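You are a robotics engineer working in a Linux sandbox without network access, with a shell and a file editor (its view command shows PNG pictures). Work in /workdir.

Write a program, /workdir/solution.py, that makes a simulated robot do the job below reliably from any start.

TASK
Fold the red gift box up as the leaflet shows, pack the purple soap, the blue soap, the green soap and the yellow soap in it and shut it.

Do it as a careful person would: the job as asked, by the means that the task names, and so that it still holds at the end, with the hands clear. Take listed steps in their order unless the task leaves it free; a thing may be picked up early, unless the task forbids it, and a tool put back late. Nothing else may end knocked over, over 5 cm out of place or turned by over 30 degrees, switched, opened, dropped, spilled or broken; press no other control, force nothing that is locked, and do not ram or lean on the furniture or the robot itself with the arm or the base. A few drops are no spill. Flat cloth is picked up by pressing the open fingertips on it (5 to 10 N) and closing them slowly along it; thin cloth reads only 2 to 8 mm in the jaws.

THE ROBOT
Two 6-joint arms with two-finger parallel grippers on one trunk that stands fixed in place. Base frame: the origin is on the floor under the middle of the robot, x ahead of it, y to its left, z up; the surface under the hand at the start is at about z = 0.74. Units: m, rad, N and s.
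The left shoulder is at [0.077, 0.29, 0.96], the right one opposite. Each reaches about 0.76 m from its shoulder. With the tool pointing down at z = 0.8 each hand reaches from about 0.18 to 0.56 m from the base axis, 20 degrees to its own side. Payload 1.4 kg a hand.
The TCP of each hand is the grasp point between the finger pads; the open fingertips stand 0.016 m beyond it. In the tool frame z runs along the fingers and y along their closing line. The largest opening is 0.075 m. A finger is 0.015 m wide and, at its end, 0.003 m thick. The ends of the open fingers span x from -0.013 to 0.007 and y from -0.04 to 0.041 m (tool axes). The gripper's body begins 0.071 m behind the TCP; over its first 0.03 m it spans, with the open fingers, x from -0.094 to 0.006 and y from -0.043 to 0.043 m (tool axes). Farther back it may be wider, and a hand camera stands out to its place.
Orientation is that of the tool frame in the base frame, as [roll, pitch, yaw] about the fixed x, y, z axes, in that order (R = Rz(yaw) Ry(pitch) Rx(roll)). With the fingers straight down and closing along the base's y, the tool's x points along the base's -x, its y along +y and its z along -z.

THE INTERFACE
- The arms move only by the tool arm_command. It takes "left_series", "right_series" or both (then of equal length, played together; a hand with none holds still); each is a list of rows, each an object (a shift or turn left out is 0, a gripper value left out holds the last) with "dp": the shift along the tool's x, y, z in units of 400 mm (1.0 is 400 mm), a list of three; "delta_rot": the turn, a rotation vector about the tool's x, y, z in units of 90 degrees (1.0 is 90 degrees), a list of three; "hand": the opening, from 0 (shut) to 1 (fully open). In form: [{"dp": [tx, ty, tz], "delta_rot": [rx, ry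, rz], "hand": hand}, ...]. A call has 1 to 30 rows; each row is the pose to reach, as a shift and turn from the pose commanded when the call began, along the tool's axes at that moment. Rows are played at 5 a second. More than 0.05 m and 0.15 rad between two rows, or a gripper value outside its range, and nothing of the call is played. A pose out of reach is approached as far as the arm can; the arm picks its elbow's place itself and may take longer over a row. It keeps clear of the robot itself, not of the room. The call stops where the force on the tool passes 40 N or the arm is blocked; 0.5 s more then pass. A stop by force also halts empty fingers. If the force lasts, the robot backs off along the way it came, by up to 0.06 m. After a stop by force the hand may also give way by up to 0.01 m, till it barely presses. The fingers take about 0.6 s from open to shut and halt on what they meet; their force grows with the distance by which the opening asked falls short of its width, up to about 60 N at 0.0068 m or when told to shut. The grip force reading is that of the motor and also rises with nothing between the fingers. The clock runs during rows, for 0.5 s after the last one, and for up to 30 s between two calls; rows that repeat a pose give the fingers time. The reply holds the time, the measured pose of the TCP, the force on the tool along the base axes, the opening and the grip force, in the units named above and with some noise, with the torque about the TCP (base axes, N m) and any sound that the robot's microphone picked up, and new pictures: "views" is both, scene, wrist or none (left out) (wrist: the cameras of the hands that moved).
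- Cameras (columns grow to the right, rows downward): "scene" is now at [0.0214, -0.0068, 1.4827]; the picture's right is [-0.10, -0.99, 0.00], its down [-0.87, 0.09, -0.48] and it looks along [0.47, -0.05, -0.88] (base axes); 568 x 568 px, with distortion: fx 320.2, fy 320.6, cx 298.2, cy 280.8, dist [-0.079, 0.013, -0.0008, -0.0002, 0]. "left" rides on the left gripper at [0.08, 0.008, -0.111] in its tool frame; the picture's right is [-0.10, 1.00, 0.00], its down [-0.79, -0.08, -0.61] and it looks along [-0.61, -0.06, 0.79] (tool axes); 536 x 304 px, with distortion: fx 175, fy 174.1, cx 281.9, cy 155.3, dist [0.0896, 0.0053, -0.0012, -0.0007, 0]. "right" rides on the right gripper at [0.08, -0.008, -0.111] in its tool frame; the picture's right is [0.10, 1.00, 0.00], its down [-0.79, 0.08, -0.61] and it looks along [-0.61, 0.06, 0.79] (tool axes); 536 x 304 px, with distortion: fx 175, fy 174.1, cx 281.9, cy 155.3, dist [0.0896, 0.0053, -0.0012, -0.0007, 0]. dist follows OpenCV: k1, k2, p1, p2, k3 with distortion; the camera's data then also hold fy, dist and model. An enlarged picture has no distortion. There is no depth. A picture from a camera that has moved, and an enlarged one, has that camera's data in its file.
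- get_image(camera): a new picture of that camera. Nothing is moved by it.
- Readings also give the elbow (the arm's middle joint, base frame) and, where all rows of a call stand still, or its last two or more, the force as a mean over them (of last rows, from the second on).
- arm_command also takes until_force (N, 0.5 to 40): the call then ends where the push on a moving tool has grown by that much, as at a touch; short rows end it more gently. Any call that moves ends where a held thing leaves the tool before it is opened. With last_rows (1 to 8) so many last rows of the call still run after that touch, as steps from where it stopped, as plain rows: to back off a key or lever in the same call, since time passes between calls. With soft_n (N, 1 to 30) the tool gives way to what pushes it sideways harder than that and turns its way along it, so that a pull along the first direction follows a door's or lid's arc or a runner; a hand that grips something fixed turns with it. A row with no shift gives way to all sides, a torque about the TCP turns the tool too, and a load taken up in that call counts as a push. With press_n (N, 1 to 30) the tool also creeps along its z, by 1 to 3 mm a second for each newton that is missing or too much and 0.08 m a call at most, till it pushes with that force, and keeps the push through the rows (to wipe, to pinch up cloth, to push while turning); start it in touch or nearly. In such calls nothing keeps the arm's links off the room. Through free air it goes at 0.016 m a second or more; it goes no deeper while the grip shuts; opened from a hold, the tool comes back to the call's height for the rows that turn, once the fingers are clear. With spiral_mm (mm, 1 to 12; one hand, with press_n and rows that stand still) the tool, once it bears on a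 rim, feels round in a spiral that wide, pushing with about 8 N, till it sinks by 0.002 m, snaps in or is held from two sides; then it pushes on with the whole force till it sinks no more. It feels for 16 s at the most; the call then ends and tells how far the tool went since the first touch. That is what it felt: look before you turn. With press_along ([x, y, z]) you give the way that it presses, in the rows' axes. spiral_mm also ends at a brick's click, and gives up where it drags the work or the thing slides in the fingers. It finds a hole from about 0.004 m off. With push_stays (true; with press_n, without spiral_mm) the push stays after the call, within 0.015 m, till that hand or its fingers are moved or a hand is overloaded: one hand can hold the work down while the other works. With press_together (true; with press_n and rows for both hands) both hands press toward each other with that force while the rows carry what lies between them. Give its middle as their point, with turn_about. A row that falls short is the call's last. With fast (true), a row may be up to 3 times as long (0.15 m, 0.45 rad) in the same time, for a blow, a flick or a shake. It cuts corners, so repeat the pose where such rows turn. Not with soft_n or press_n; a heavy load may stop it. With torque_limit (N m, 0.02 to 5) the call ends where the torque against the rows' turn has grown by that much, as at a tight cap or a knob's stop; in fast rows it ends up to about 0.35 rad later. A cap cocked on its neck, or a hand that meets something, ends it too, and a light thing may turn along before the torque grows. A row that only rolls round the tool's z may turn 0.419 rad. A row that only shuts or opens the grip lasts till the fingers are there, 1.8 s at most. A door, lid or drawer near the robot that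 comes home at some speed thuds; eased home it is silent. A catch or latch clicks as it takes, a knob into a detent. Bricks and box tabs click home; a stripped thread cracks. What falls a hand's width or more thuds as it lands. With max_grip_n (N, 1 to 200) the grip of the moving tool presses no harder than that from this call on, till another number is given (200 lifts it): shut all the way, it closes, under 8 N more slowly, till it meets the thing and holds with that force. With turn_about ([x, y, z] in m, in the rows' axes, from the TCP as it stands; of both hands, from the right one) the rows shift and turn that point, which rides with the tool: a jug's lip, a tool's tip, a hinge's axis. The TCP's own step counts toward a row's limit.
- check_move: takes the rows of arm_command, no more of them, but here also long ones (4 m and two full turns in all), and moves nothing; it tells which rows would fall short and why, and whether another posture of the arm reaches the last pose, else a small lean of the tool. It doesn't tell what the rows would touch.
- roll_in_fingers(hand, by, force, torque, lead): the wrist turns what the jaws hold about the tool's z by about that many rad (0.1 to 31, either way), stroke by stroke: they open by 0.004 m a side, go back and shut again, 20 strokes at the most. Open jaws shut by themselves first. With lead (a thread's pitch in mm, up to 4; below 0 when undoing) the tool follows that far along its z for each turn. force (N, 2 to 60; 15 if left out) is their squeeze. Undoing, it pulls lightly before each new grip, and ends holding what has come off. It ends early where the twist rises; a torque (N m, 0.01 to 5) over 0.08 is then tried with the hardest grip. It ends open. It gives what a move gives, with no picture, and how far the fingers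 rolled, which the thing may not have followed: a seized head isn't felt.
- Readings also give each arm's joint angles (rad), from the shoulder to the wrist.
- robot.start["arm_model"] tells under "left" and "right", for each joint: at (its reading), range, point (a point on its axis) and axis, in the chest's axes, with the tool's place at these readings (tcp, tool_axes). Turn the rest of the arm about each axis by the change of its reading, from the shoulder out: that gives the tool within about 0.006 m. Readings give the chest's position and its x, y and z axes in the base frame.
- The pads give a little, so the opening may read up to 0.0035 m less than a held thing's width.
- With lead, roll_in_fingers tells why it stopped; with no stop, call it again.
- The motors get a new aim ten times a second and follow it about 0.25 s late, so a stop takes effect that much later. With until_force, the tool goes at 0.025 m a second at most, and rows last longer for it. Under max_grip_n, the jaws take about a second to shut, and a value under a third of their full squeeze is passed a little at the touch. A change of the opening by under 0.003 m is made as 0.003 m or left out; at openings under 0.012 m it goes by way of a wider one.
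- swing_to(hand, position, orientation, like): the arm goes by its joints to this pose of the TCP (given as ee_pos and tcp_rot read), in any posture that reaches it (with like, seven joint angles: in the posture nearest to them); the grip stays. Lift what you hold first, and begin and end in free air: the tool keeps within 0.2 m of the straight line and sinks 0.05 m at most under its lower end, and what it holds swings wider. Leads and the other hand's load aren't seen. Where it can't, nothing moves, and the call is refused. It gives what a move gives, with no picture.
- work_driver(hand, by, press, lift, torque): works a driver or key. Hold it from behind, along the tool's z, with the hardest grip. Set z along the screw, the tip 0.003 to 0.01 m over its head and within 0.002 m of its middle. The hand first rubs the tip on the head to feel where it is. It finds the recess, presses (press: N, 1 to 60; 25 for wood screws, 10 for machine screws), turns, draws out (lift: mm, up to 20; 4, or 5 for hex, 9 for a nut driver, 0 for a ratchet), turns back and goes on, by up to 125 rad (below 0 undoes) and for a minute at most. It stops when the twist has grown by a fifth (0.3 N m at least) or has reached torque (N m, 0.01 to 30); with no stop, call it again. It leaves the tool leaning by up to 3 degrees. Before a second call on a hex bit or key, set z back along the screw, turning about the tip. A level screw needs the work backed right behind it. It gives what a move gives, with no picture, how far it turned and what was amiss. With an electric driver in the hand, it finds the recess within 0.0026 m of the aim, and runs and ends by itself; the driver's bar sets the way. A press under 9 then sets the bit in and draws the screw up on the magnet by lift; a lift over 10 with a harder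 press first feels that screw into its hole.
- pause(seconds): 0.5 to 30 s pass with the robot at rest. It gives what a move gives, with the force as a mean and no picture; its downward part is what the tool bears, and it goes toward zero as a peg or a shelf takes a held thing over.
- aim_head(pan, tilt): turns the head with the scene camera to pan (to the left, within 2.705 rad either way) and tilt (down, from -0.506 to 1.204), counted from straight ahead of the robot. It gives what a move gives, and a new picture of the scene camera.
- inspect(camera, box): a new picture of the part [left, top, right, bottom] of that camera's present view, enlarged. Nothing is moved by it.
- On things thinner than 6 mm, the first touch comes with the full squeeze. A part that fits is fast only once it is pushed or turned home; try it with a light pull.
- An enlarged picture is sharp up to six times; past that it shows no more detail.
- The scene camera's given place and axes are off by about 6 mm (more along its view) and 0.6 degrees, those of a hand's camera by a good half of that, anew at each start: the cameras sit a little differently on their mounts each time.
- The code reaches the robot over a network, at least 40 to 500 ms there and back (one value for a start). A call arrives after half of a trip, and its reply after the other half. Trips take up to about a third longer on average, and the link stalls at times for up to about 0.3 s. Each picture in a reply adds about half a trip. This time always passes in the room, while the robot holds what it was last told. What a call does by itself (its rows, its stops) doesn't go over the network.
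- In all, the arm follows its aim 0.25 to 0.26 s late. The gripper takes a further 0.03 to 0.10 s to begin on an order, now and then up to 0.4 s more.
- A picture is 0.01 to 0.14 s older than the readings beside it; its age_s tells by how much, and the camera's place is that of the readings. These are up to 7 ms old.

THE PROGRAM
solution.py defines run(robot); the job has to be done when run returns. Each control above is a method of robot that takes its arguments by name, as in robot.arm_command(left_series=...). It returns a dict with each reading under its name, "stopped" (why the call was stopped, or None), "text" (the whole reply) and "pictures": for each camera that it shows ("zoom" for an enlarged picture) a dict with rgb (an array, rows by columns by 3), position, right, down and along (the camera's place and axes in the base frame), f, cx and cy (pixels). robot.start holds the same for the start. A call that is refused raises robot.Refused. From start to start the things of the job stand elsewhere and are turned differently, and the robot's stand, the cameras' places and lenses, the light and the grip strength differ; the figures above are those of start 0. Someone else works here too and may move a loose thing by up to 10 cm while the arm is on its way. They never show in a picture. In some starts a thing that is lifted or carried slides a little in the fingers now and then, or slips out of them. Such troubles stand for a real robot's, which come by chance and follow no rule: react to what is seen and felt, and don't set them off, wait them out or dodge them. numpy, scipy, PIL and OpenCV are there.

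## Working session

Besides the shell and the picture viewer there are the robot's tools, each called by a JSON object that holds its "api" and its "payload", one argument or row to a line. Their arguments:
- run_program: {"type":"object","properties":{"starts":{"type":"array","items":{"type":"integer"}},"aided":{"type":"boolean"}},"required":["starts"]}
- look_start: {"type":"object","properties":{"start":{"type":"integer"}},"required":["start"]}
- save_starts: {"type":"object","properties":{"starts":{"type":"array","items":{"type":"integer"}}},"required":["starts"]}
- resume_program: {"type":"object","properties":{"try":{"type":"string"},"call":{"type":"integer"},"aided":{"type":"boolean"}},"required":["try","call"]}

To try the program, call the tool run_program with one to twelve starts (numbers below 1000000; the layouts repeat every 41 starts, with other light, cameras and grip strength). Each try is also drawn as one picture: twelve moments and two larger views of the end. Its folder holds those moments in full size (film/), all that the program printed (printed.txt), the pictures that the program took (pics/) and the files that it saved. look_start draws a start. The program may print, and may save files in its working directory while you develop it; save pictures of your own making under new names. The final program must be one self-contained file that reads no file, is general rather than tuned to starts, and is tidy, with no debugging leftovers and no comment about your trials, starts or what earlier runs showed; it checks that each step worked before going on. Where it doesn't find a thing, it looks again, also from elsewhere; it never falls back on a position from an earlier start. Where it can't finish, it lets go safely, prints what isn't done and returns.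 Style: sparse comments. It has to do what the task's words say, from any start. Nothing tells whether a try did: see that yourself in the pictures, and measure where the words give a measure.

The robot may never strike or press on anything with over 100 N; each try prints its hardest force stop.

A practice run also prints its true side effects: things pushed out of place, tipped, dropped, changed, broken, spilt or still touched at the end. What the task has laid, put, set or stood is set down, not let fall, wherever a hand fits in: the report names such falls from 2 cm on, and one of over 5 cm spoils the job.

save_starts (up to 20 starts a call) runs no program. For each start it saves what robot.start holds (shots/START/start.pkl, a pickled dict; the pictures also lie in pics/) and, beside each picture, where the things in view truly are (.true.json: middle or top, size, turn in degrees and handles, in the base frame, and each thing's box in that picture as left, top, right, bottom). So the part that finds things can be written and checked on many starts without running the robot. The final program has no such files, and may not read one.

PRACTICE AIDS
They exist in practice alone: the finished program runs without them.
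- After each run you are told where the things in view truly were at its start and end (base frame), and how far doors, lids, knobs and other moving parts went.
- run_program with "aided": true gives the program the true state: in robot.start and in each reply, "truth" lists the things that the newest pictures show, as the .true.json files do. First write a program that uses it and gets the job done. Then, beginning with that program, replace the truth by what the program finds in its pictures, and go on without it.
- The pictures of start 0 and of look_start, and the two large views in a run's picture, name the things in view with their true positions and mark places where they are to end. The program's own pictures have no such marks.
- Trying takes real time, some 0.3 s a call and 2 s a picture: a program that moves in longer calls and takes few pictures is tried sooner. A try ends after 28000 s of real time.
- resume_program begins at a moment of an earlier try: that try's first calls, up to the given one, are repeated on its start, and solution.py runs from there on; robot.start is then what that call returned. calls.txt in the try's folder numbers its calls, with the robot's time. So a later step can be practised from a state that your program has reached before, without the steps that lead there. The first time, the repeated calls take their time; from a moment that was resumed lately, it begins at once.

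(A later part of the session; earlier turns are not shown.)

```bash
cd /workdir && cat src/h_strokes.py
```

```text
# Strokes are laid out for a box at HOME, each for many ways of holding the hand at once.
LEVEL, EVERY_WAY = EX + EY, EX + EY + UP


class Path:
    def __init__(self, liking, line=0):
        self.liking, self.line = liking, line + 0 * liking
        self.poses, self.loads, self.openings, self.boxes = [], [], [], []
        self.marks, self.steered, self.grips = {}, {}, {}

    def add(self, T, opening, box, force=(0, 0, 0), at=None, mark=None, times=1, steer=None, grip=None):
        """A pose, with the force that the hand is to exert there at the given point.
        Along the axes given by steer, the force is then adjusted till the hand is there."""
        tip = T[:, :3, 3]
        force = force + 0 * tip
        if grip:
            self.grips[len(self.poses)] = grip
        self.poses += [T] * times
        self.loads += [np.c_[force, np.cross((tip if at is None else at) - tip, force)]] * times
        self.openings += [opening] * times
        self.boxes += [box] * times
        if mark:
            self.marks[len(self.poses)] = mark
        if steer is not None:
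            self.steered[len(self.poses)] = steer

    def stack(self):
        self.poses, self.loads = np.stack(self.poses, 1), np.stack(self.loads, 1)
        self.openings = np.array(self.openings)
        return self

    def finish(self, moving, most, rng, allowed=True):
        """Drops the ways in which the hand would run into the table or the box."""
        self.stack()
        self.spare = np.where(allowed, 99.0, -1.0) + 0 * self.liking
        for i in spaced(len(self.boxes), 12):
            left = self.spare > 0
            P = hand_spheres(self.poses[left, i], self.openings[i])
            spare = off_things(P, [TOP] + self.boxes[i].blocks(moving), True) / MM
            self.spare[left] = np.minimum(self.spare[left], spare * 3)
        keep = rng.permutation(np.flatnonzero(self.spare > 0))[:most]
        for name in ("poses", "loads", "spare", "liking", "line"):
            setattr(self, name, getattr(self, name)[keep])
        self.keys = key_steps(self.poses[:20], self.loads[:20]) if len(keep) else []
        return self


def spaced(n, most):
    return np.unique(np.linspace(0, n - 1, most).round().astype(int))


def key_steps(poses, loads):
    """The few steps that differ most from each other."""
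    look = np.concatenate([poses[..., :3, 3], poses[..., :3, 2] * 0.2, poses[..., :3, 0] * 0.1, loads[..., :3] * 0.003], -1)
    unlike = np.linalg.norm(look[:, :, None] - look[:, None], axis=-1).mean(0)
    keys = list(np.unravel_index(np.argmax(unlike), unlike.shape))
    while len(keys) < 6 and unlike[keys].min(0).max() > 0.025:
        keys.append(np.argmax(unlike[keys].min(0)))
    return keys


class Job:
    """What one hand does to some panels while the other holds the box, and how they should stand after it."""

    def __init__(self, work, helper, moving, after):
        self.work, self.helper, self.moving, self.after = work, helper, moving, after
        self.keys = np.union1d(work.keys, helper.keys).astype(int)
        self.corners = np.concatenate([work.boxes[i].corners() for i in spaced(len(work.boxes), 8)])


def leaning(rng, count, most):
    way, yaw = rng.uniform(0, 2 * np.pi, (2, count))
    lean = most * DEG * np.sqrt(rng.uniform(0, 1, count))
    return frame(np.c_[np.sin(lean) * np.cos(way), np.sin(lean) * np.sin(way), -np.cos(lean)],
                 np.c_[np.cos(yaw), np.sin(yaw), 0 * yaw])


def lean_of(R):
    return np.arccos(np.clip(-R[..., 2, 2], -1, 1)) / DEG


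def astride(out, lean, tilt, flip):
    """A hand whose jaws close across a crease: its axes, the way to its outer finger, the way down its pads
    and the offset from the lowest corner of the fingertips to their middle."""
    lean = (lean + 0 * tilt)[:, None] * DEG
    down, across = -(UP * np.cos(lean) + out * np.sin(lean)), out * np.cos(lean) - UP * np.sin(lean)
    R = frame(down, flip[:, None] * np.cross(UP, out)) @ turn(tilt[:, None] * DEG * EY)
    return R, across, down, -down * 0.007 * np.abs(np.sin(tilt * DEG))[:, None]


def finger_edges():
    up = np.arange(0, 67, 3.0)
    thick = np.interp(up, [0, 15, 30, 48, 66], [3, 6, 12, 20, 27])
    straight, slanted = 7 + up / 33, -7 - np.interp(up, [0, 15, 30, 66], [0, 14, 29, 62])
    return MM * np.concatenate([np.c_[x, y * thick, -up] for x, y in ((straight, 0), (straight, 1), (slanted, 0), (slanted, 0.8))])


ONE_FINGER = finger_edges()
SHUT_FINGERS = np.r_[ONE_FINGER, ONE_FINGER * [1, -1, 1]]


def against(box, name, T, points):
    """Brings the hand along the panel's normal until it touches the outer face. Returns poses and contacts."""
    F, (middle, half) = box.frames[name], EXTENT[name]
    local = inv(F) @ T
    P = points @ np.swapaxes(local[:, :3, :3], 1, 2) + local[:, None, :3, 3]
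    height = np.where((np.abs(P[..., :2] - middle[:2, 3]) < half[:2]).all(-1), P[..., 2], P[..., 2] - 0.03)
    contact = P[np.arange(len(P)), np.argmax(height, 1)]
    depth = contact[:, 2:] + HALF_CARD
    return shifted(T, -depth * F[:3, 2]), apply(F, contact - depth * UP)


def pin(work, low, high, press, rng, across=EX):
    """Shut fingertips that hold the card on the table against the other hand's push."""
    R = leaning(rng, 1600, 55)
    spot = np.c_[rng.uniform(low, high, (len(R), 2)) * MM, np.full(len(R), TABLE + 2 * HALF_CARD)]
    T = pose(spot + UP * (np.abs(R[:, 2, :2]) @ [0.007, 0.003])[:, None], R)
    path = Path(-lean_of(R) / 20, spot @ across)
    pushes = work.loads[:, :, :3].mean(0) * LEVEL
    felt = next((row for row, mark in work.marks.items() if mark == "table"), min(work.steered))
    for i, (box, push) in enumerate(zip(work.boxes, pushes)):
        early = min(i, 1.7 * (len(pushes) - 1 - i))
        height, force = np.interp(early, [0, 1, 2, 3], [0.04, 0.012, 0.003, 0]), np.interp(early, [2, 3, 5], [0, 5, press])
        force = min(force, np.interp(i, [felt - 1, felt + 2], [6, press]))
        path.add(shifted(T, height * UP), 0, box, -force * UP - push * max(0, 1 - 6 / (np.linalg.norm(push) + 1e-6)))
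    return path.finish((), 450, rng)


TILTS = (-40, -30, -20, -10, 0, 10, 20, 30, 40)


def seat(path, T, opening, box, out, at, squeeze, feels):
    """Brings the outer fingertip down beside a panel, feels for the table, and slides it against the edge."""
    outside = shifted(T, 0.007 * out)
    path.add(shifted(outside, 0.04 * UP + 0.008 * out), opening, box, times=1 if path.poses else 3)
    path.add(shifted(outside, 0.012 * UP + 0.002 * out), opening, box)
    path.add(shifted(outside, 0.005 * UP), opening, box, steer=EVERY_WAY)
    for force in feels:
        path.add(outside, opening, box, -force * UP, at, "table", 2)
    for down, inward in ((5, 0.5), (4, 1), (3, 1.1)):
        path.add(T, opening, box, -down * UP * bool(feels) - inward * squeeze * out, at)


def prise(path, box, name, edge_on_panel, out, tilt, flip):
    """A flat panel is too stiff for friction alone. So the inner fingertip bears on the card beside it,
    the jaws squeeze its edge, and the hand rolls it up."""
    edge = apply(box.but({name: 0}).frames[name], edge_on_panel)
    span = edge_on_panel[0, 0] + 0.018
    heel = edge - span * out + 2 * HALF_CARD * UP

    def held(outer, lean, opening):
        R, across, _, rise = astride(out, lean, tilt, flip)
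        return pose(outer - across * opening / 2 + rise, R)

    def row(T, opening, X, on_heel, on_edge, **more):
        down = on_heel + on_edge
        path.add(T, opening, X, -down * UP - 8 * out, heel + (edge - heel) * on_edge / down, **more)

    seat(path, held(edge, 7, span), span, box, out, edge, 8, (4, 13))
    row(held(edge, 4.8, span), span, box, 3, 4)
    row(held(edge, 2.6, span), span, box, 7, 4, mark="press")
    row(held(edge, 2.6, span), span, box, 17, 3, mark="press")
    row(held(edge, 2.6, span), span - 0.012, box, 17, 3, mark="press", times=10, grip=13)
    for angle in (0.5, 3, 7, 12, 17, 22, 27):
        X = box.but({name: angle})
        outer = apply(X.frames[name], edge_on_panel)
        line = (outer - heel)[0]
        T = held(outer, -np.arctan2(line[2], line @ out) / DEG, np.linalg.norm(line))
        row(T, span - 0.012, X, 19, -min(6, angle / 2.5), mark="press" if angle == 12 else None)
    T = held(outer + 0.006 * out, -8, span + 0.006)
    path.add(T, span + 0.008, X, times=2, grip=200)
    path.add(shifted(T, 0.015 * UP + 0.004 * out), span + 0.008, box)


def lever(box, names, length, passes, moment, leans, alongs, rng, finish):
    """The outer pad, pressed against a panel's free edge, lifts it by friction and folds it over."""
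    name, out = names[-1], np.cross(box.frames[names[0]][:3, 1], UP)
    flip, which, tilt, along = every((1, -1), range(len(leans)), TILTS, alongs)
    first, last = np.array(leans, float)[which.astype(int)].T
    edge_on_panel = MM * np.c_[length + 0 * along, along, -1.5 + 0 * along]
    line = apply(box.frames[name], edge_on_panel) @ np.cross(UP, out)
    path = Path(-np.abs(first - 12) / 6 - np.abs(tilt) / 14 - np.abs(along - np.mean(alongs)) / 40, line)
    if len(names) == 1 and box.angles[name] < 9:
        prise(path, box, name, edge_on_panel, out, tilt, flip)
    for angles in passes:
        start, top, final = sum(angles[0]), max(sum(angles[-1]), 100), angles is passes[-1]
        squeeze, steps = np.interp(start, [0, 7, 40], [9, 7, 2]), []
        for state in angles:
            X, angle = box.but(zip(names, state)), sum(state)
            F = X.frames[name]
            R, across, down, rise = astride(out, first + (last - first) * max(0, angle - 60) / (top - 60), tilt, flip)
            opening = np.interp(angle, [30, 80], [0.05, 0.03])
            edge = apply(F, edge_on_panel)
            if not steps:
                below = min(0.014, edge[0, 2] - TABLE)
            depth = np.interp(angle - start, [25, 60], [below, 0.012]) if final else below
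            on_edge = (across @ F[:3, 0] > 0)[:, None]
            tip = edge + depth * np.where(on_edge, down, -F[:3, 0])
            at = np.where(on_edge, edge, tip)
            push = moment(angle) / ((at - F[:3, 3]) @ F[:3, :1]) * min(1, (angle - start) / (14 + 0.5 * start))
            force = push * F[:3, 2] - np.interp(angle - start, [20, 60], [squeeze, 1 if final else squeeze]) * F[:3, 0]
            steps.append((pose(tip - across * opening / 2 + rise, R), opening, X, force, at))
        T, opening, X, _, at = steps[0]
        seat(path, T, opening, X, out, at, squeeze, (4, 13) if start < 3 else (5,) if below < 0.014 else ())
        for down in (2, 0.6):
            path.add(T, opening, X, -down * UP - 1.1 * squeeze * out, at)
        check = start < 30
        for state, step in zip(angles[1:], steps[1:]):
            if check and sum(state) >= start + 21:
                path.add(*step, "held", steer=UP)
                check = False
            elif final and sum(state) > start + 30:
                path.add(*step, "deepest" if state is angles[-1] else None, steer=EVERY_WAY)
            else:
                path.add(*step)
        for T, opening, X, _, _ in steps[::-1][:finish if final else 2]:
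            path.add(T, opening, X)
    path.add(shifted(T, 0.025 * UP + 0.008 * out), opening, X)
    path.add(shifted(T, 0.045 * UP + 0.012 * out), opening, X, times=3)
    return path.finish(names, 250, rng)


def rising(start, goal):
    start = start if start >= 9 else 7
    early = [start + a for a in (0, 2, 5, 9, 15, 21, 28, 35) if start + a < goal and (start < 30 or a % 15 == 0)]
    return [(a,) for a in early + [a for a in (55, 70, 85, 100, 114, 127, 138, 148, 162) if early[-1] + 5 < a < goal - 5] + [goal]]


LEANS = (15, 0), (8, 0), (8, -10)


def fold_side(box, name, rng):
    def moment(angle):
        return np.interp(angle, [25, 60, 130, 138, 146, 155], [0.26, 0.13, 0.2, 0.36, 0.55, 0.62])

    work = lever(box, [name], 48.2, [rising(box.angles[name], 157)], moment, LEANS, (-35, 0, 35), rng, 7)
    after = {name: 86, "front ear" + name[-1]: -32, "back ear" + name[-1]: -32}
    return Job(work, pin(work, (-40, -55), (40, 55), 19, rng, box.frames[name][:3, 1]), [name], after)


def fold_wing(box, name, rng):
    def moment(angle):
        return np.interp(angle, [25, 60, 160, 172], [0.22, 0.12, 0.2, 0.35])

    alongs = np.sign(FLAT[name][1, 1]) * np.array([-8, 14, 36])
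    work = lever(box, [name], 40, [rising(box.angles[name], 172)], moment, LEANS, alongs, rng, 7)
    return Job(work, pin(work, (-45, 190), (45, 275), 19, rng, box.frames[name][:3, 1]), [name], {name: 96})


def fold_flap(box, name, rng):
    def moment(angle):
        return np.interp(angle, [25, 60], [0.22, 0.12])

    work = lever(box, [name], 38.8, [rising(box.angles[name], 122)], moment, LEANS, (-30, 0, 30), rng, 4)
    return Job(work, pin(work, (-50, 145), (50, 240), 19, rng, -EX), [name], {name: 68})


def raise_front(box, name, rng):
    names = ["front", "rim", "inner"]
    way = np.array([(0, 0, 0), (1, 1, 1), (2, 2, 2), (4, 4, 4), (8, 8, 7), (12, 13, 10), (18, 20, 12), (27, 26, 12),
                    (40, 32, 11), (55, 36, 10), (70, 38, 10), (82, 38, 10)], float)
    now = np.array([box.angles[n] for n in names])
    fade = np.linspace(1, 0, len(way))[:, None]
    passes = [way[:6], way + fade * 2] if now.sum() < 12 else [way + fade * now]
    work = lever(box, names, 44.6, passes, lambda angle: 0.12, ((15, 0), (8, 0), (8, -15)), (-18, 0, 18), rng, 4)
    return Job(work, pin(work, (-42, -10), (42, 70), 19, rng), names, {"front": 40, "rim": 15, "inner": 2})


def roll_front(box, name, rng):
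    """The inner finger rolls the wall's top over the ears; then both fingers take the double wall."""
    names = ["front", "rim", "inner"]
    flip, lean, tilt, along = every((1, -1), (-8, 0, 10), TILTS, (-25, 0, 25))
    path = Path(-np.abs(lean) / 8 - np.abs(tilt) / 12 - np.abs(along) / 25)
    front, rim, inner = (box.angles[n] for n in names)
    way = [(front, rim, inner, 60, 0), ((front + 88) / 2, rim + 4, inner + 2, 60, 1), (89, max(rim + 8, 25), 7, 60, 2),
           (90, max(rim + 8, 50), 12, 60, 4), (90, 72, 14, 60, 5), (90, 88, 16, 54, 6), (90, 90, 32, 45, 6),
           (90, 90, 48, 35, 6), (90, 90, 62, 26, 0), (90, 90, 76, 17, 0)]
    for *state, opening, push in way:
        X, opening = box.but(zip(names, state)), opening * MM
        F = X.frames["inner"]
        R, across, _, rise = astride(-EY, lean * np.interp(sum(state[1:]), [90, 160], [1, 0]), tilt, flip)
        T = pose(apply(F, MM * np.c_[34 + 0 * along, along, 0 * along]) + across * opening / 2 + rise, R)
        inward = np.c_[np.ones(len(R)), -np.sign(dot(R[..., 1], across)), np.ones(len(R))]
        T, at = against(X, "inner", T, (ONE_FINGER + EY * opening / 2) * inward[:, None])
        if not path.poses:
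            path.add(shifted(T, 0.04 * UP - 0.02 * EY), opening, X, times=3)
            path.add(shifted(T, -0.015 * EY), opening, X, times=2, steer=EVERY_WAY)
        path.add(T, opening, X, push * F[:3, 2], at, "rolled" if opening < 0.02 else None)
    X = box.but(zip(names, (90, 90, 90)))
    T = pose(X.point(0, -83.2, 21) + along[:, None] * MM * F[:3, 1] + rise, R)
    path.add(T, 0, X, times=7, grip=9)
    for depth, press in ((0.002, 4), (0.005, 8), (0.008, 10), (0.009, 10)):
        path.add(shifted(T, -depth * UP), 0, X, -press * UP, mark="latch" if depth > 0.008 else None)
    for height in (-0.005, -0.005, -0.005, 0.02, 0.05, 0.05, 0.05):
        path.add(shifted(T, height * UP), 0.03, X, grip=200 if height == 0.02 else None)
    work = path.finish(names + ["front ear+", "front ear-"], 250, rng)
    helper = pin(work, (-65, 10), (65, 70), 20, rng, 0 * EX)
    return Job(work, helper, names, {"front": 89.4, "rim": 85, "inner": 94, "front ear+": 90, "front ear-": 90,
                                     "side+": 89, "side-": 89})


def fold_ear(box, name, rng):
    """Shut fingers sweep an ear round. Until the sides are locked they must touch it low down."""
    front = name.startswith("front")
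    goal, height = (145, -0.01) if front else (176, 0.004)
    first = leaning(rng, 12000 if front else 900, 50)
    swing = rng.normal(0, [0.2, 0.2, 0.7], (len(first), 3)) * (rng.uniform(size=(len(first), 1)) < 0.7)
    path, low = Path(-np.linalg.norm(swing, axis=1)), True
    start = box.angles[name]
    steps = []
    for share in np.linspace(0, 1, 15):
        angle = start + (goal - start) * share
        X = box.but({name: angle})
        F = X.frames[name]
        R = turn(swing * (share - 0.5)) @ first
        T, at = against(X, name, pose(apply(F, [0.044, height * np.sign(F[2, 1]), 0]), R), SHUT_FINGERS)
        push = np.interp(angle, [130, 175], [1.6, 3]) * min(1, (angle - start) / 20)
        steps.append((T, 0, X, push * F[:3, 2], at))
        low = low & ((at - F[:3, 3]) @ F[:3, 0] > 0.028) & ((at[:, 2] < TABLE + 0.03) | (not front) | (angle > 50))
    path.liking -= lean_of(first) / 25 + (at[:, 2] - TABLE) * (70 if front else 0)
    outside = shifted(steps[0][0], -0.009 * box.frames[name][:3, 2])
    for up in (0.05, 0.03, 0.012, 0.004, 0):
        path.add(shifted(outside, up * UP), 0, box, steer=None if up else EVERY_WAY)
    for i, step in enumerate(steps):
        path.add(*step, "deepest" if step is steps[-1] else None, steer=LEVEL if i > 6 and i % 2 == 0 else None)
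    for (T, _, X, _, _), up in zip(steps[-2::-1], (0, 0, 0, 0.005, 0.02, 0.05)):
        path.add(shifted(T, up * UP), 0, X, times=3 if up == 0.05 else 1)
    work = path.finish([name], 250, rng, low)
    return Job(work, pin(work, (-65, -60), (65, 60), 12, rng, 0 * EX), [name], {name: 77 if front else 96})


def raise_back(box, name, rng):
    """The outer pad lifts the lid by its flap and swings it up, and the back wall with it."""
    names = ["back", "lid", "flap"]
    flip, first, tilt, along = every((1, -1), (32, 24), TILTS, (-30, 0, 30))
    path = Path((first - 32) / 4 - np.abs(tilt) / 14 - np.abs(along) / 30, -along * MM)
    back, lid = box.angles["back"], box.angles["lid"]
    start, steps = back + lid, []
    for gain in [g for g in (0, 4, 10, 18, 27, 36, 46, 57, 68, 79, 90, 100, 110, 118) if g == 0 or start + g <= 118]:
        X = box.but({"back": back + 0.57 * gain, "lid": lid + 0.43 * gain})
        F, angle = X.frames["lid"], start + gain
        R, across, down, rise = astride(EY, first + np.interp(angle, [60, 110], [0, -6]), tilt, flip)
        edge = apply(F, MM * np.c_[164.5 + 0 * along, along, -1.5 + 0 * along])
        depth = max(np.interp(angle, [30, 68], [0, 0.025]), min(0.02, 0.2 * np.sin(start * DEG)))
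        on_edge = (across @ F[:3, 0] > 0)[:, None]
        tip = edge + depth * np.where(on_edge, down, -F[:3, 0])
        force = 1.4 * min(1, gain / 14) * F[:3, 2] - np.interp(angle, [30, 60], [5, 0]) * F[:3, 0]
        steps.append((pose(tip - across * 0.036 + rise, R), 0.072, X, force, np.where(on_edge, edge, tip)))
        if gain == 0:
            slide = down
    T, opening, X, force, at = steps[0]
    for up in (0.06, 0.03, 0.012, 0.008, 0.005):
        path.add(shifted(T, 0.008 * EY - up * slide), opening, X, steer=EVERY_WAY if up == 0.005 else None)
    feel = 5 * UP * (start < 5)
    path.add(shifted(T, 0.007 * EY), opening, X, -feel, at, "table" if feel.any() else None, 2)
    for share in (0.5, 1.1):
        path.add(T, opening, X, share * force - feel, at)
    for step in steps[1:]:
        path.add(*step)
    for T, opening, X, _, _ in [s for s in steps[::-1] if s[2].angles["back"] + s[2].angles["lid"] > 52]:
        path.add(T, opening, X)
    path.add(shifted(T, 0.025 * EY + 0.02 * UP), opening, X)
    path.add(shifted(T, 0.035 * EY + 0.06 * UP), opening, X, times=2)
    work = path.finish(names, 250, rng)
    return Job(work, pin(work, (-50, -55), (50, 40), 14, rng, -EX), names, {"back": 32, "lid": 28})


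def shut_lid(box, name, rng):
    """One hand stands the back wall up and bears down on the lid with a finger on each.
    The other backs the front wall and then guides the flap in behind it."""
    names = ["back", "lid", "flap"]
    flip, first, tilt, along = every((1, -1), (56, 48), TILTS, (-20, 0, 20))
    work = Path((first - 56) / 4 - np.abs(tilt) / 14 - np.abs(along) / 15)
    back, lid = min(box.angles["back"], 60), min(box.angles["lid"], 50)
    side = MM * np.c_[0 * along, along, 0 * along]

    def fork(back, lid, at, lean, opening, push, hold=0, mark=None, away=0):
        X = box.but({"back": back, "lid": lid})
        F = X.frames["lid"]
        R, across, down, rise = astride(EY, lean, tilt, flip)
        upper = apply(F, side + [at * MM, 0, -0.003])
        T = pose(upper + across * (opening / 2 + 3) * MM + rise + away, R)
        force = push * (F[:3, 2] + 0.3 * F[:3, 0] * (80 < back and at < 62))
        work.add(T, opening * MM, X, force, upper, mark)
        work.loads[-1] = work.loads[-1] + np.c_[-hold * EY + 0 * upper, np.cross(across * opening * MM / 2, -hold * EY)]

    def wrapped(lid, moment, hold, **more):
        below, tips = 0.024, 0.075
        at = np.sqrt(tips ** 2 - (below * np.cos((90 - lid) * DEG)) ** 2) - below * np.sin((90 - lid) * DEG) - 0.003
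        lean = np.arcsin((below + 0.003 + at * np.sin((90 - lid) * DEG)) / tips) / DEG
        fork(90, lid, at / MM, lean, 72, moment / at, hold, **more)

    for away in (0.07 * EY + 0.025 * UP, 0.04 * EY + 0.01 * UP, 0.012 * EY):
        fork(back, lid, 10, first, 0, 0, away=away)
    for share, at, opening in ((0, 10, 0), (0.2, 10, 0), (0.4, 12, 15), (0.6, 15, 35), (0.8, 19, 55), (1, 24, 72)):
        fork(back + (90 - back) * share, lid + (max(lid + 4, 42) - lid) * share, at, first + (48 - first) * share,
             opening, 4.5 * share ** 0.5)
    for lid, at in ((49, 36), (53, 48), (56, 58)):
        fork(90, lid, at, 48, 72, 2.6)
    wrapped(61, 0.15, 1)
    wrapped(66, 0.18, 1.5, mark="ajar")
    backing = len(work.poses)
    for hold in (0, 0, 0, 0, 0, 1, 2, 2):
        wrapped(67, 0.18, hold)
    for lid, moment in ((72, 0.2), (78, 0.25), (84, 0.3), (88, 0.35)):
        wrapped(lid, moment, 2)
    for moment in (0.35, 0.35, 0.45, 0.55, 0.55):
        wrapped(90, moment, 1)
    for away in (0, 0.01 * EY + 0.01 * UP, 0.02 * EY + 0.05 * UP):
        wrapped(90, 0, 0, away=away)

    horn = leaning(rng, 6000, 48)
    P = SHUT_FINGERS @ np.swapaxes(horn, 1, 2)
    P -= P[..., 2].min(1)[:, None, None] * UP
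    lead = [np.where(np.abs(P[..., 2] - z) < 0.004, P[..., 1], -1).max(1) for z in (0.003, 0.02, 0.038)]
    upright = np.all([(-0.2 < slope) & (slope < 0.02) for slope in np.diff(lead, axis=0) / 0.0175], 0)
    horn, lead = horn[upright], lead[0][upright]
    stop = turn([25 * DEG, 0, 0]) @ horn
    helper = Path(-np.abs(np.arcsin(horn[:, 0, 2])) * 4)

    def guide(R, y, z, push=0):
        P = SHUT_FINGERS[SHUT_FINGERS[:, 2] == 0] @ np.swapaxes(R, 1, 2)
        tip = box.point(0, y, z) - np.c_[np.zeros(len(R)), P[..., 1].max(1), P[..., 2].min(1)]
        helper.add(pose(tip, R), 0, work.boxes[len(helper.poses)], push * EY)

    for y, z in ((-115, 50), (-100, 34), (-90, 32)):
        guide(stop, y, z)
    while len(helper.poses) < backing:
        guide(stop, -88.5, 32, -0.8 * work.loads[len(helper.poses)][0, 1])
    guide(stop, -105, 36)
    guide(stop, -120, 54)
    for y, push in ((-122, 0), (-108, 0), (-95, 0), (-84, 1)) + ((-74, 1.5),) * 6:
        guide(horn, y, 53, push)
    for y, z in ((-88, 55), (-108, 60)):
        guide(horn, y, z)
    while len(helper.poses) < len(work.poses):
        guide(horn, -120, 70)
    return Job(work.finish(names, 250, rng), helper.finish(["flap", "lid"], 350, rng), names,
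               {"back": 87.5, "lid": 94, "flap": 86})


STAGES = [(fold_side, ("side+", "side-")), (fold_ear, ("front ear+", "front ear-")), (raise_front, ("front",)),
          (roll_front, ("inner",)), (fold_ear, ("back ear+", "back ear-")), (fold_wing, ("wing+", "wing-")),
          (fold_flap, ("flap",)), (raise_back, ("back",)), (shut_lid, ("lid",))]
```

```bash
cd /workdir && cat src/k_fold.py src/m_main.py
```

```text
class Stroke:
    """Plays one way of a path for each hand; the first hand leads. The readings tell how far its soft arm lags,
    and its force is adjusted to that."""

    def __init__(self, rig, place, *parts):
        self.rig, (self.hand, self.work, _) = rig, parts[0]
        self.helpers = [who for who, _, _ in parts[1:]]
        self.poses = {who: place @ path.poses[way] for who, path, way in parts}
        self.loads = {who: loads_at(place, path.loads[way]) for who, path, way in parts}
        self.openings = {who: path.openings for who, path, _ in parts}
        self.done, self.extra, self.grip = 1, np.zeros(3), 200

    def get_set(self):
        for who in self.helpers + [self.hand]:
            if not self.rig.travel(who, self.poses[who][0], self.openings[who][0]):
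                raise Stopped

    def miss(self):
        return (self.poses[self.hand][self.done - 1] - self.rig.where(self.hand))[:3, 3]

    def advance(self, end):
        pushing = self.loads[self.hand].any(1)
        lasting = np.cumprod(pushing[self.done:end])[:, None]
        rows = {}
        for who in self.poses:
            poses, loads, openings = (v[who][self.done:end] for v in (self.poses, self.loads, self.openings))
            extra = self.extra * lasting * (1 if who == self.hand else -LEVEL)
            rows[who] = list(zip(self.rig.loaded(who, poses, loads[:, :3] + extra, loads[:, 3:]), openings))
        self.grip = self.work.grips.get(self.done, self.grip)
        if not self.rig.play(rows, max_grip_n=self.grip):
            raise Stopped
        self.done, self.extra = end, self.extra * lasting[-1]
        for who in self.helpers:
            self.bear(who)

    def bear(self, hand):
        """Lifts or lowers a hand a little that doesn't bear down as hard as it should."""
        wanted = -self.loads[hand][self.done - 1, 2]
        excess = self.rig.reply[hand + "_force"][2] - wanted - 2
        if wanted > 3:
            self.rig.trim[hand] += UP * (excess - np.clip(excess, -2, 2)) / 4500

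    def steer(self, tolerance):
        end, axes = self.done, self.work.steered[self.done]
        push = self.loads[self.hand][end - 1, :3] * axes
        for attempt in range(4):
            miss = self.miss() * axes
            if push.any():
                self.extra += 0.8 * self.rig.force_for(self.hand, self.poses[self.hand][end - 1], miss)
                self.extra *= 12 / max(12, np.linalg.norm(self.extra))
            else:
                self.rig.trim[self.hand] = np.clip(self.rig.trim[self.hand] + 0.8 * miss, -0.015, 0.015)
            if attempt == 3 or (miss @ unit(push) if push.any() else 2 * np.linalg.norm(miss)) < tolerance:
                return
            self.done -= 1
            self.advance(end)

    def play(self):
        work = self.work
        while self.done < len(work.boxes):
            self.advance(min(stop for stop in (*work.marks, *work.steered, *work.grips, len(work.boxes)) if stop > self.done))
            mark = work.marks.get(self.done)
            if mark == "table":
                self.poses[self.hand] = shifted(self.poses[self.hand], -np.clip(self.miss()[2], -0.008, 0.008) * UP)
            if mark == "press":
                self.bear(self.hand)
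            if mark == "held" and np.linalg.norm(self.miss()[:2]) > 0.016:
                raise Stopped
            if self.done in work.steered:
                self.steer(0.002 if mark == "deepest" else 0.008)


def perform(rig, job, hand, way, helpers_way):
    """Plays a job with both hands, unless the box has moved by the time they are ready."""
    stroke = Stroke(rig, rig.box.place, (hand, job.work, way), (OTHER[hand], job.helper, helpers_way))
    try:
        stroke.get_set()
        if box_still_there(rig):
            stroke.play()
            rig.box = rig.box.but(job.after)
    except Stopped:
        rig.back_off(hand, OTHER[hand])


def slide(rig, hand, start, shift, press):
    """Shut fingertips press on a flat thing and draw it along the table."""
    path, drag, end = Path(np.zeros(1)), 0.4 * press * unit(shift), shifted(start, shift)

    def row(T, height=0, force=(0, 0, 0), **more):
        path.add(shifted(T, height * UP)[None], 0, None, force, **more)

    row(start, 0.03)
    row(start, 0.012)
    row(start, 0.005, steer=EVERY_WAY)
    row(start, 0, -0.4 * press * UP, mark="press", times=2)
    row(start, 0, -press * UP, mark="press")
    for i, T in enumerate(between(start, end, 0.012)):
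        row(T, 0, drag - press * UP, mark="press" if i % 4 == 3 else None)
    row(end, 0, drag - press * UP, mark="deepest", steer=LEVEL)
    row(end, 0, -press * UP)
    for height in (0, 0.015, 0.04):
        row(end, height)
    stroke = Stroke(rig, np.eye(4), (hand, path.stack(), 0))
    try:
        stroke.get_set()
        stroke.play()
    except Stopped:
        rig.back_off(hand)
    rig.stand_aside(hand)


def resting(points, R):
    """Poses in which the lowest corner of the shut fingertips just touches these points."""
    return pose(points + UP * (np.abs(R[:, 2, :2]) @ [0.007, 0.003])[:, None], R)


def drag_blank(rig, goal):
    shift = goal[:3, 3] - rig.box.place[:3, 3]
    spots = rig.rng.uniform(-1, 1, (800, 1)) * 0.04 * unit(shift) + rig.box.point(0, 0, 3)
    poses = resting(spots, leaning(rig.rng, len(spots), 45))
    options = []
    for hand in SIDE:
        merit = np.minimum(*(rig.merit(hand, shifted(poses, d), 0, touching=True) for d in (0 * shift, shift)))
        value = np.minimum(merit, 12) - lean_of(poses) / 8
        options.append((value.max(), hand, np.argmax(value)))
    _, hand, k = max(options)
    slide(rig, hand, poses[k], shift, 11)
    rig.box = rig.box.but(T=goal @ HOME)


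def ways_between(start, goal):
    """Ways for the box to slide: straight, or with the turn made earlier or later."""
    d = gap(start, goal)
    n = int(max(np.linalg.norm(d[:3]) / 0.02, abs(d[5]) / 0.07)) + 4
    t = np.linspace(0, 1, n)
    return [pose(start[:3, 3] + np.outer(shift, d[:3]), turn(np.outer(spin, d[3:])) @ start[:3, :3])
            for shift, spin in ((t, t), (t, t ** 3), (t ** 3, t), (t ** 0.4, t ** 4), (t ** 4, t ** 0.4))]


def way_for_box(room, box, goal, soaps):
    """The clearest of those ways and its clearance."""
    rim = rim_of(box.but(T=HOME))
    blocks = room.fixtures + ROBOT_BLOCKS[1:] + list(soaps)
    ways = ways_between(box.place, goal)
    spare = [min(0.015, distances(np.array([apply(T, rim) for T in way[1:]]), blocks).min()) for way in ways]
    return ways[np.argmax(spare)], max(spare)


def wall_grips(box):
    """Ways to take the box at HOME by an upright wall."""
    grips, likings = [], []
    flip, tilt, along = every((1, -1), TILTS, (-0.04, 0, 0.04))
    for name in ("side+", "side-", "front") if box.angles["inner"] > 70 else ("side+", "side-"):
        if 55 < box.angles[name] < 110:
            F = box.but(T=HOME).frames[name]
            R = frame(-F[:3, 0], flip[:, None] * F[:3, 1]) @ turn(tilt[:, None] * DEG * EY)
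            height = 0.027 + 0.007 * np.abs(np.sin(tilt * DEG))
            grips.append(pose(apply(F, np.c_[height, along, 0 * along + 0.0034 * (name == "front")]), R))
            likings.append(-np.abs(tilt) / 15 - np.abs(along) * 20)
    return np.concatenate(grips), np.concatenate(likings)


def tow_box(rig, goal):
    """Takes the box by a wall and slides it as far toward the goal as one hand can."""
    way = way_for_box(rig.room, rig.box, goal, rig.room.soap_blocks())[0]
    grips, liking = wall_grips(rig.box)
    options = []
    for hand in SIDE:
        merit = rig.merit(hand, shifted(way[0] @ grips, 0.04 * UP), 0.03)
        for n, place in enumerate(way):
            box = rig.box.but(T=place @ HOME)
            merit = np.minimum(merit, rig.merit(hand, place @ grips, 0.025, box, touching=True) + 3)
            value = np.where(merit > 2, np.minimum(merit, 10) + liking + 40 * n / len(way), -99)
            options.append((value.max(), hand, np.argmax(value), n))
    value, hand, k, n = max(options)
    if value < -90 or n < 1:
        raise Failed("no hand can move the box")
    first, last = way[0] @ grips[k], way[n] @ grips[k]
    rig.travel(hand, shifted(first, 0.04 * UP), 0.025)
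    if box_still_there(rig):
        rows = [shifted(first, 0.02 * UP), first, first] + [(first, 0)] * 3 + list(way[1:n + 1] @ grips[k])
        rows += [last] * 2 + [(last, 0.022)] * 3 + [shifted(last, 0.02 * UP), shifted(last, 0.045 * UP)]
        if not rig.play({hand: rows}):
            rig.back_off(hand)
        rig.box = rig.box.but(T=way[n] @ HOME)
    rig.stand_aside(hand)


def move_box(rig, goal):
    for attempt in range(4):
        (tow_box if can_turn(rig.box) else drag_blank)(rig, goal)
        see_box(rig)
        d = gap(rig.box.place, goal)
        if np.linalg.norm(d[:2]) < 0.012 and (abs(d[5]) < 4 * DEG or not can_turn(rig.box)):
            return


def nominal_jobs():
    box, jobs = Box(HOME), {}
    for make, names in STAGES:
        for name in names:
            jobs[name] = make(box, name, np.random.default_rng(0))
            box = box.but(jobs[name].after)
    return jobs


def plan_places(rig, jobs):
    """Goes through all jobs in thought, as if the soaps were not there. Gives each job's place
    and the points that the box and the fingers will pass."""
    box, places, passed, names = rig.box, {}, [], list(jobs)
    while names:
        pair = [name for name in names[:2] if name[:-1] == names[0][:-1]]
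        ways = {name: best_way(rig, jobs[name], box.place, thorough=True) for name in pair}
        name = next((name for name in pair if ways[name][0] >= GOOD), None)
        if name is None:
            name = names[0]
            place = find_place(rig, [jobs[name] for name in names], box)
            if place is None:
                raise Failed(f"there is no place on the table where the {name} can be folded")
            passed += [apply(T, rim_of(box.but(T=HOME))) for T in way_for_box(rig.room, box, place, ())[0]]
            box = box.but(T=place @ HOME)
            ways[name] = best_way(rig, jobs[name], place, thorough=True)
        job, (_, _, way, helpers_way) = jobs[name], ways[name]
        for path, k in ((job.work, way), (job.helper, helpers_way)):
            P = hand_spheres(box.place @ path.poses[k], path.openings).reshape(-1, 3)
            passed.append(P[P[:, 2] < TABLE + 0.04])
        passed.append(rim_of(box))
        places[name], box = box.place, box.but(job.after)
        names.remove(name)
    passed = np.concatenate(passed)
    return places, passed[passed[:, 2] < TABLE + 0.04]
ENOUGH = {"side": 80, "front ear": 68, "front": 22, "back ear": 89, "wing": 88, "flap": 52}
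MAKERS = {name: make for make, names in STAGES for name in names}


def folded(rig, name, tries):
    angles = rig.box.angles
    if name == "inner":
        return rig.clicks >= 2 and angles["rim"] + angles["inner"] > 160
    if name == "back":
        return angles["back"] > 22
    if name == "lid":
        return angles["back"] > 80 and angles["back"] + angles["lid"] > 173
    return angles[name] >= ENOUGH[name.rstrip("+-")] - 3 * tries


def get_ready(rig, name, jobs, places, tries=0):
    """Moves the box if the job can't be done well where it is. Returns the job and the way to do it."""
    for attempt in range(4):
        job = MAKERS[name](rig.box.but(T=HOME), name, np.random.default_rng(tries))
        job.work.liking += rig.rng.normal(0, min(tries, 2), len(job.work.liking))
        soaps = rig.room.soap_blocks([n for n, T in rig.room.soaps.items() if in_tray(rig.box, T)])
        score, *way = best_way(rig, job, rig.box.place, soaps, True)
        if score >= GOOD - 4 * attempt and way[0]:
            return job, way

        def allowed(place):
            return way_for_box(rig.room, rig.box, place, soaps)[1] > 0.003

        place = places[name]
        if attempt or not allowed(place) or best_way(rig, job, place, soaps, True)[0] < GOOD - 2:
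            later = list(jobs)[list(jobs).index(name) + 1:]
            place = find_place(rig, [job] + [jobs[n] for n in later], rig.box, soaps, allowed)
        if place is not None:
            move_box(rig, place)
    raise Failed(f"there is no way to fold the {name}")


def fold(rig, names, jobs, places):
    tries = dict.fromkeys(names, 0)
    for name in names:
        while not folded(rig, name, tries[name]):
            if tries[name] == 5:
                raise Failed(f"the {name} does not stay folded")
            job, way = get_ready(rig, name, jobs, places, tries[name])
            tries[name] += 1
            earlier = {name: rig.box.angles[name] for name in job.after}
            perform(rig, job, *way)
            look(rig, earlier)


def do_the_job(rig):
    survey(rig)
    look(rig)
    for hand in SIDE:
        calibrate(rig, hand)
    jobs = nominal_jobs()
    places, passed = plan_places(rig, jobs)
    clear_the_table(rig, passed, places["lid"][:3, 3])
    fold(rig, list(places)[:-1], jobs, places)
    get_ready(rig, "lid", jobs, places)
    pack(rig)
    fold(rig, ["lid"], jobs, places)


def run(robot):
    rig = Rig(robot)
    try:
        do_the_job(rig)
        print("The box is folded, packed and shut.")
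    except (Failed, robot.Refused) as trouble:
        print(f"Not done: {trouble}.")
        rig.back_off(*SIDE)
```

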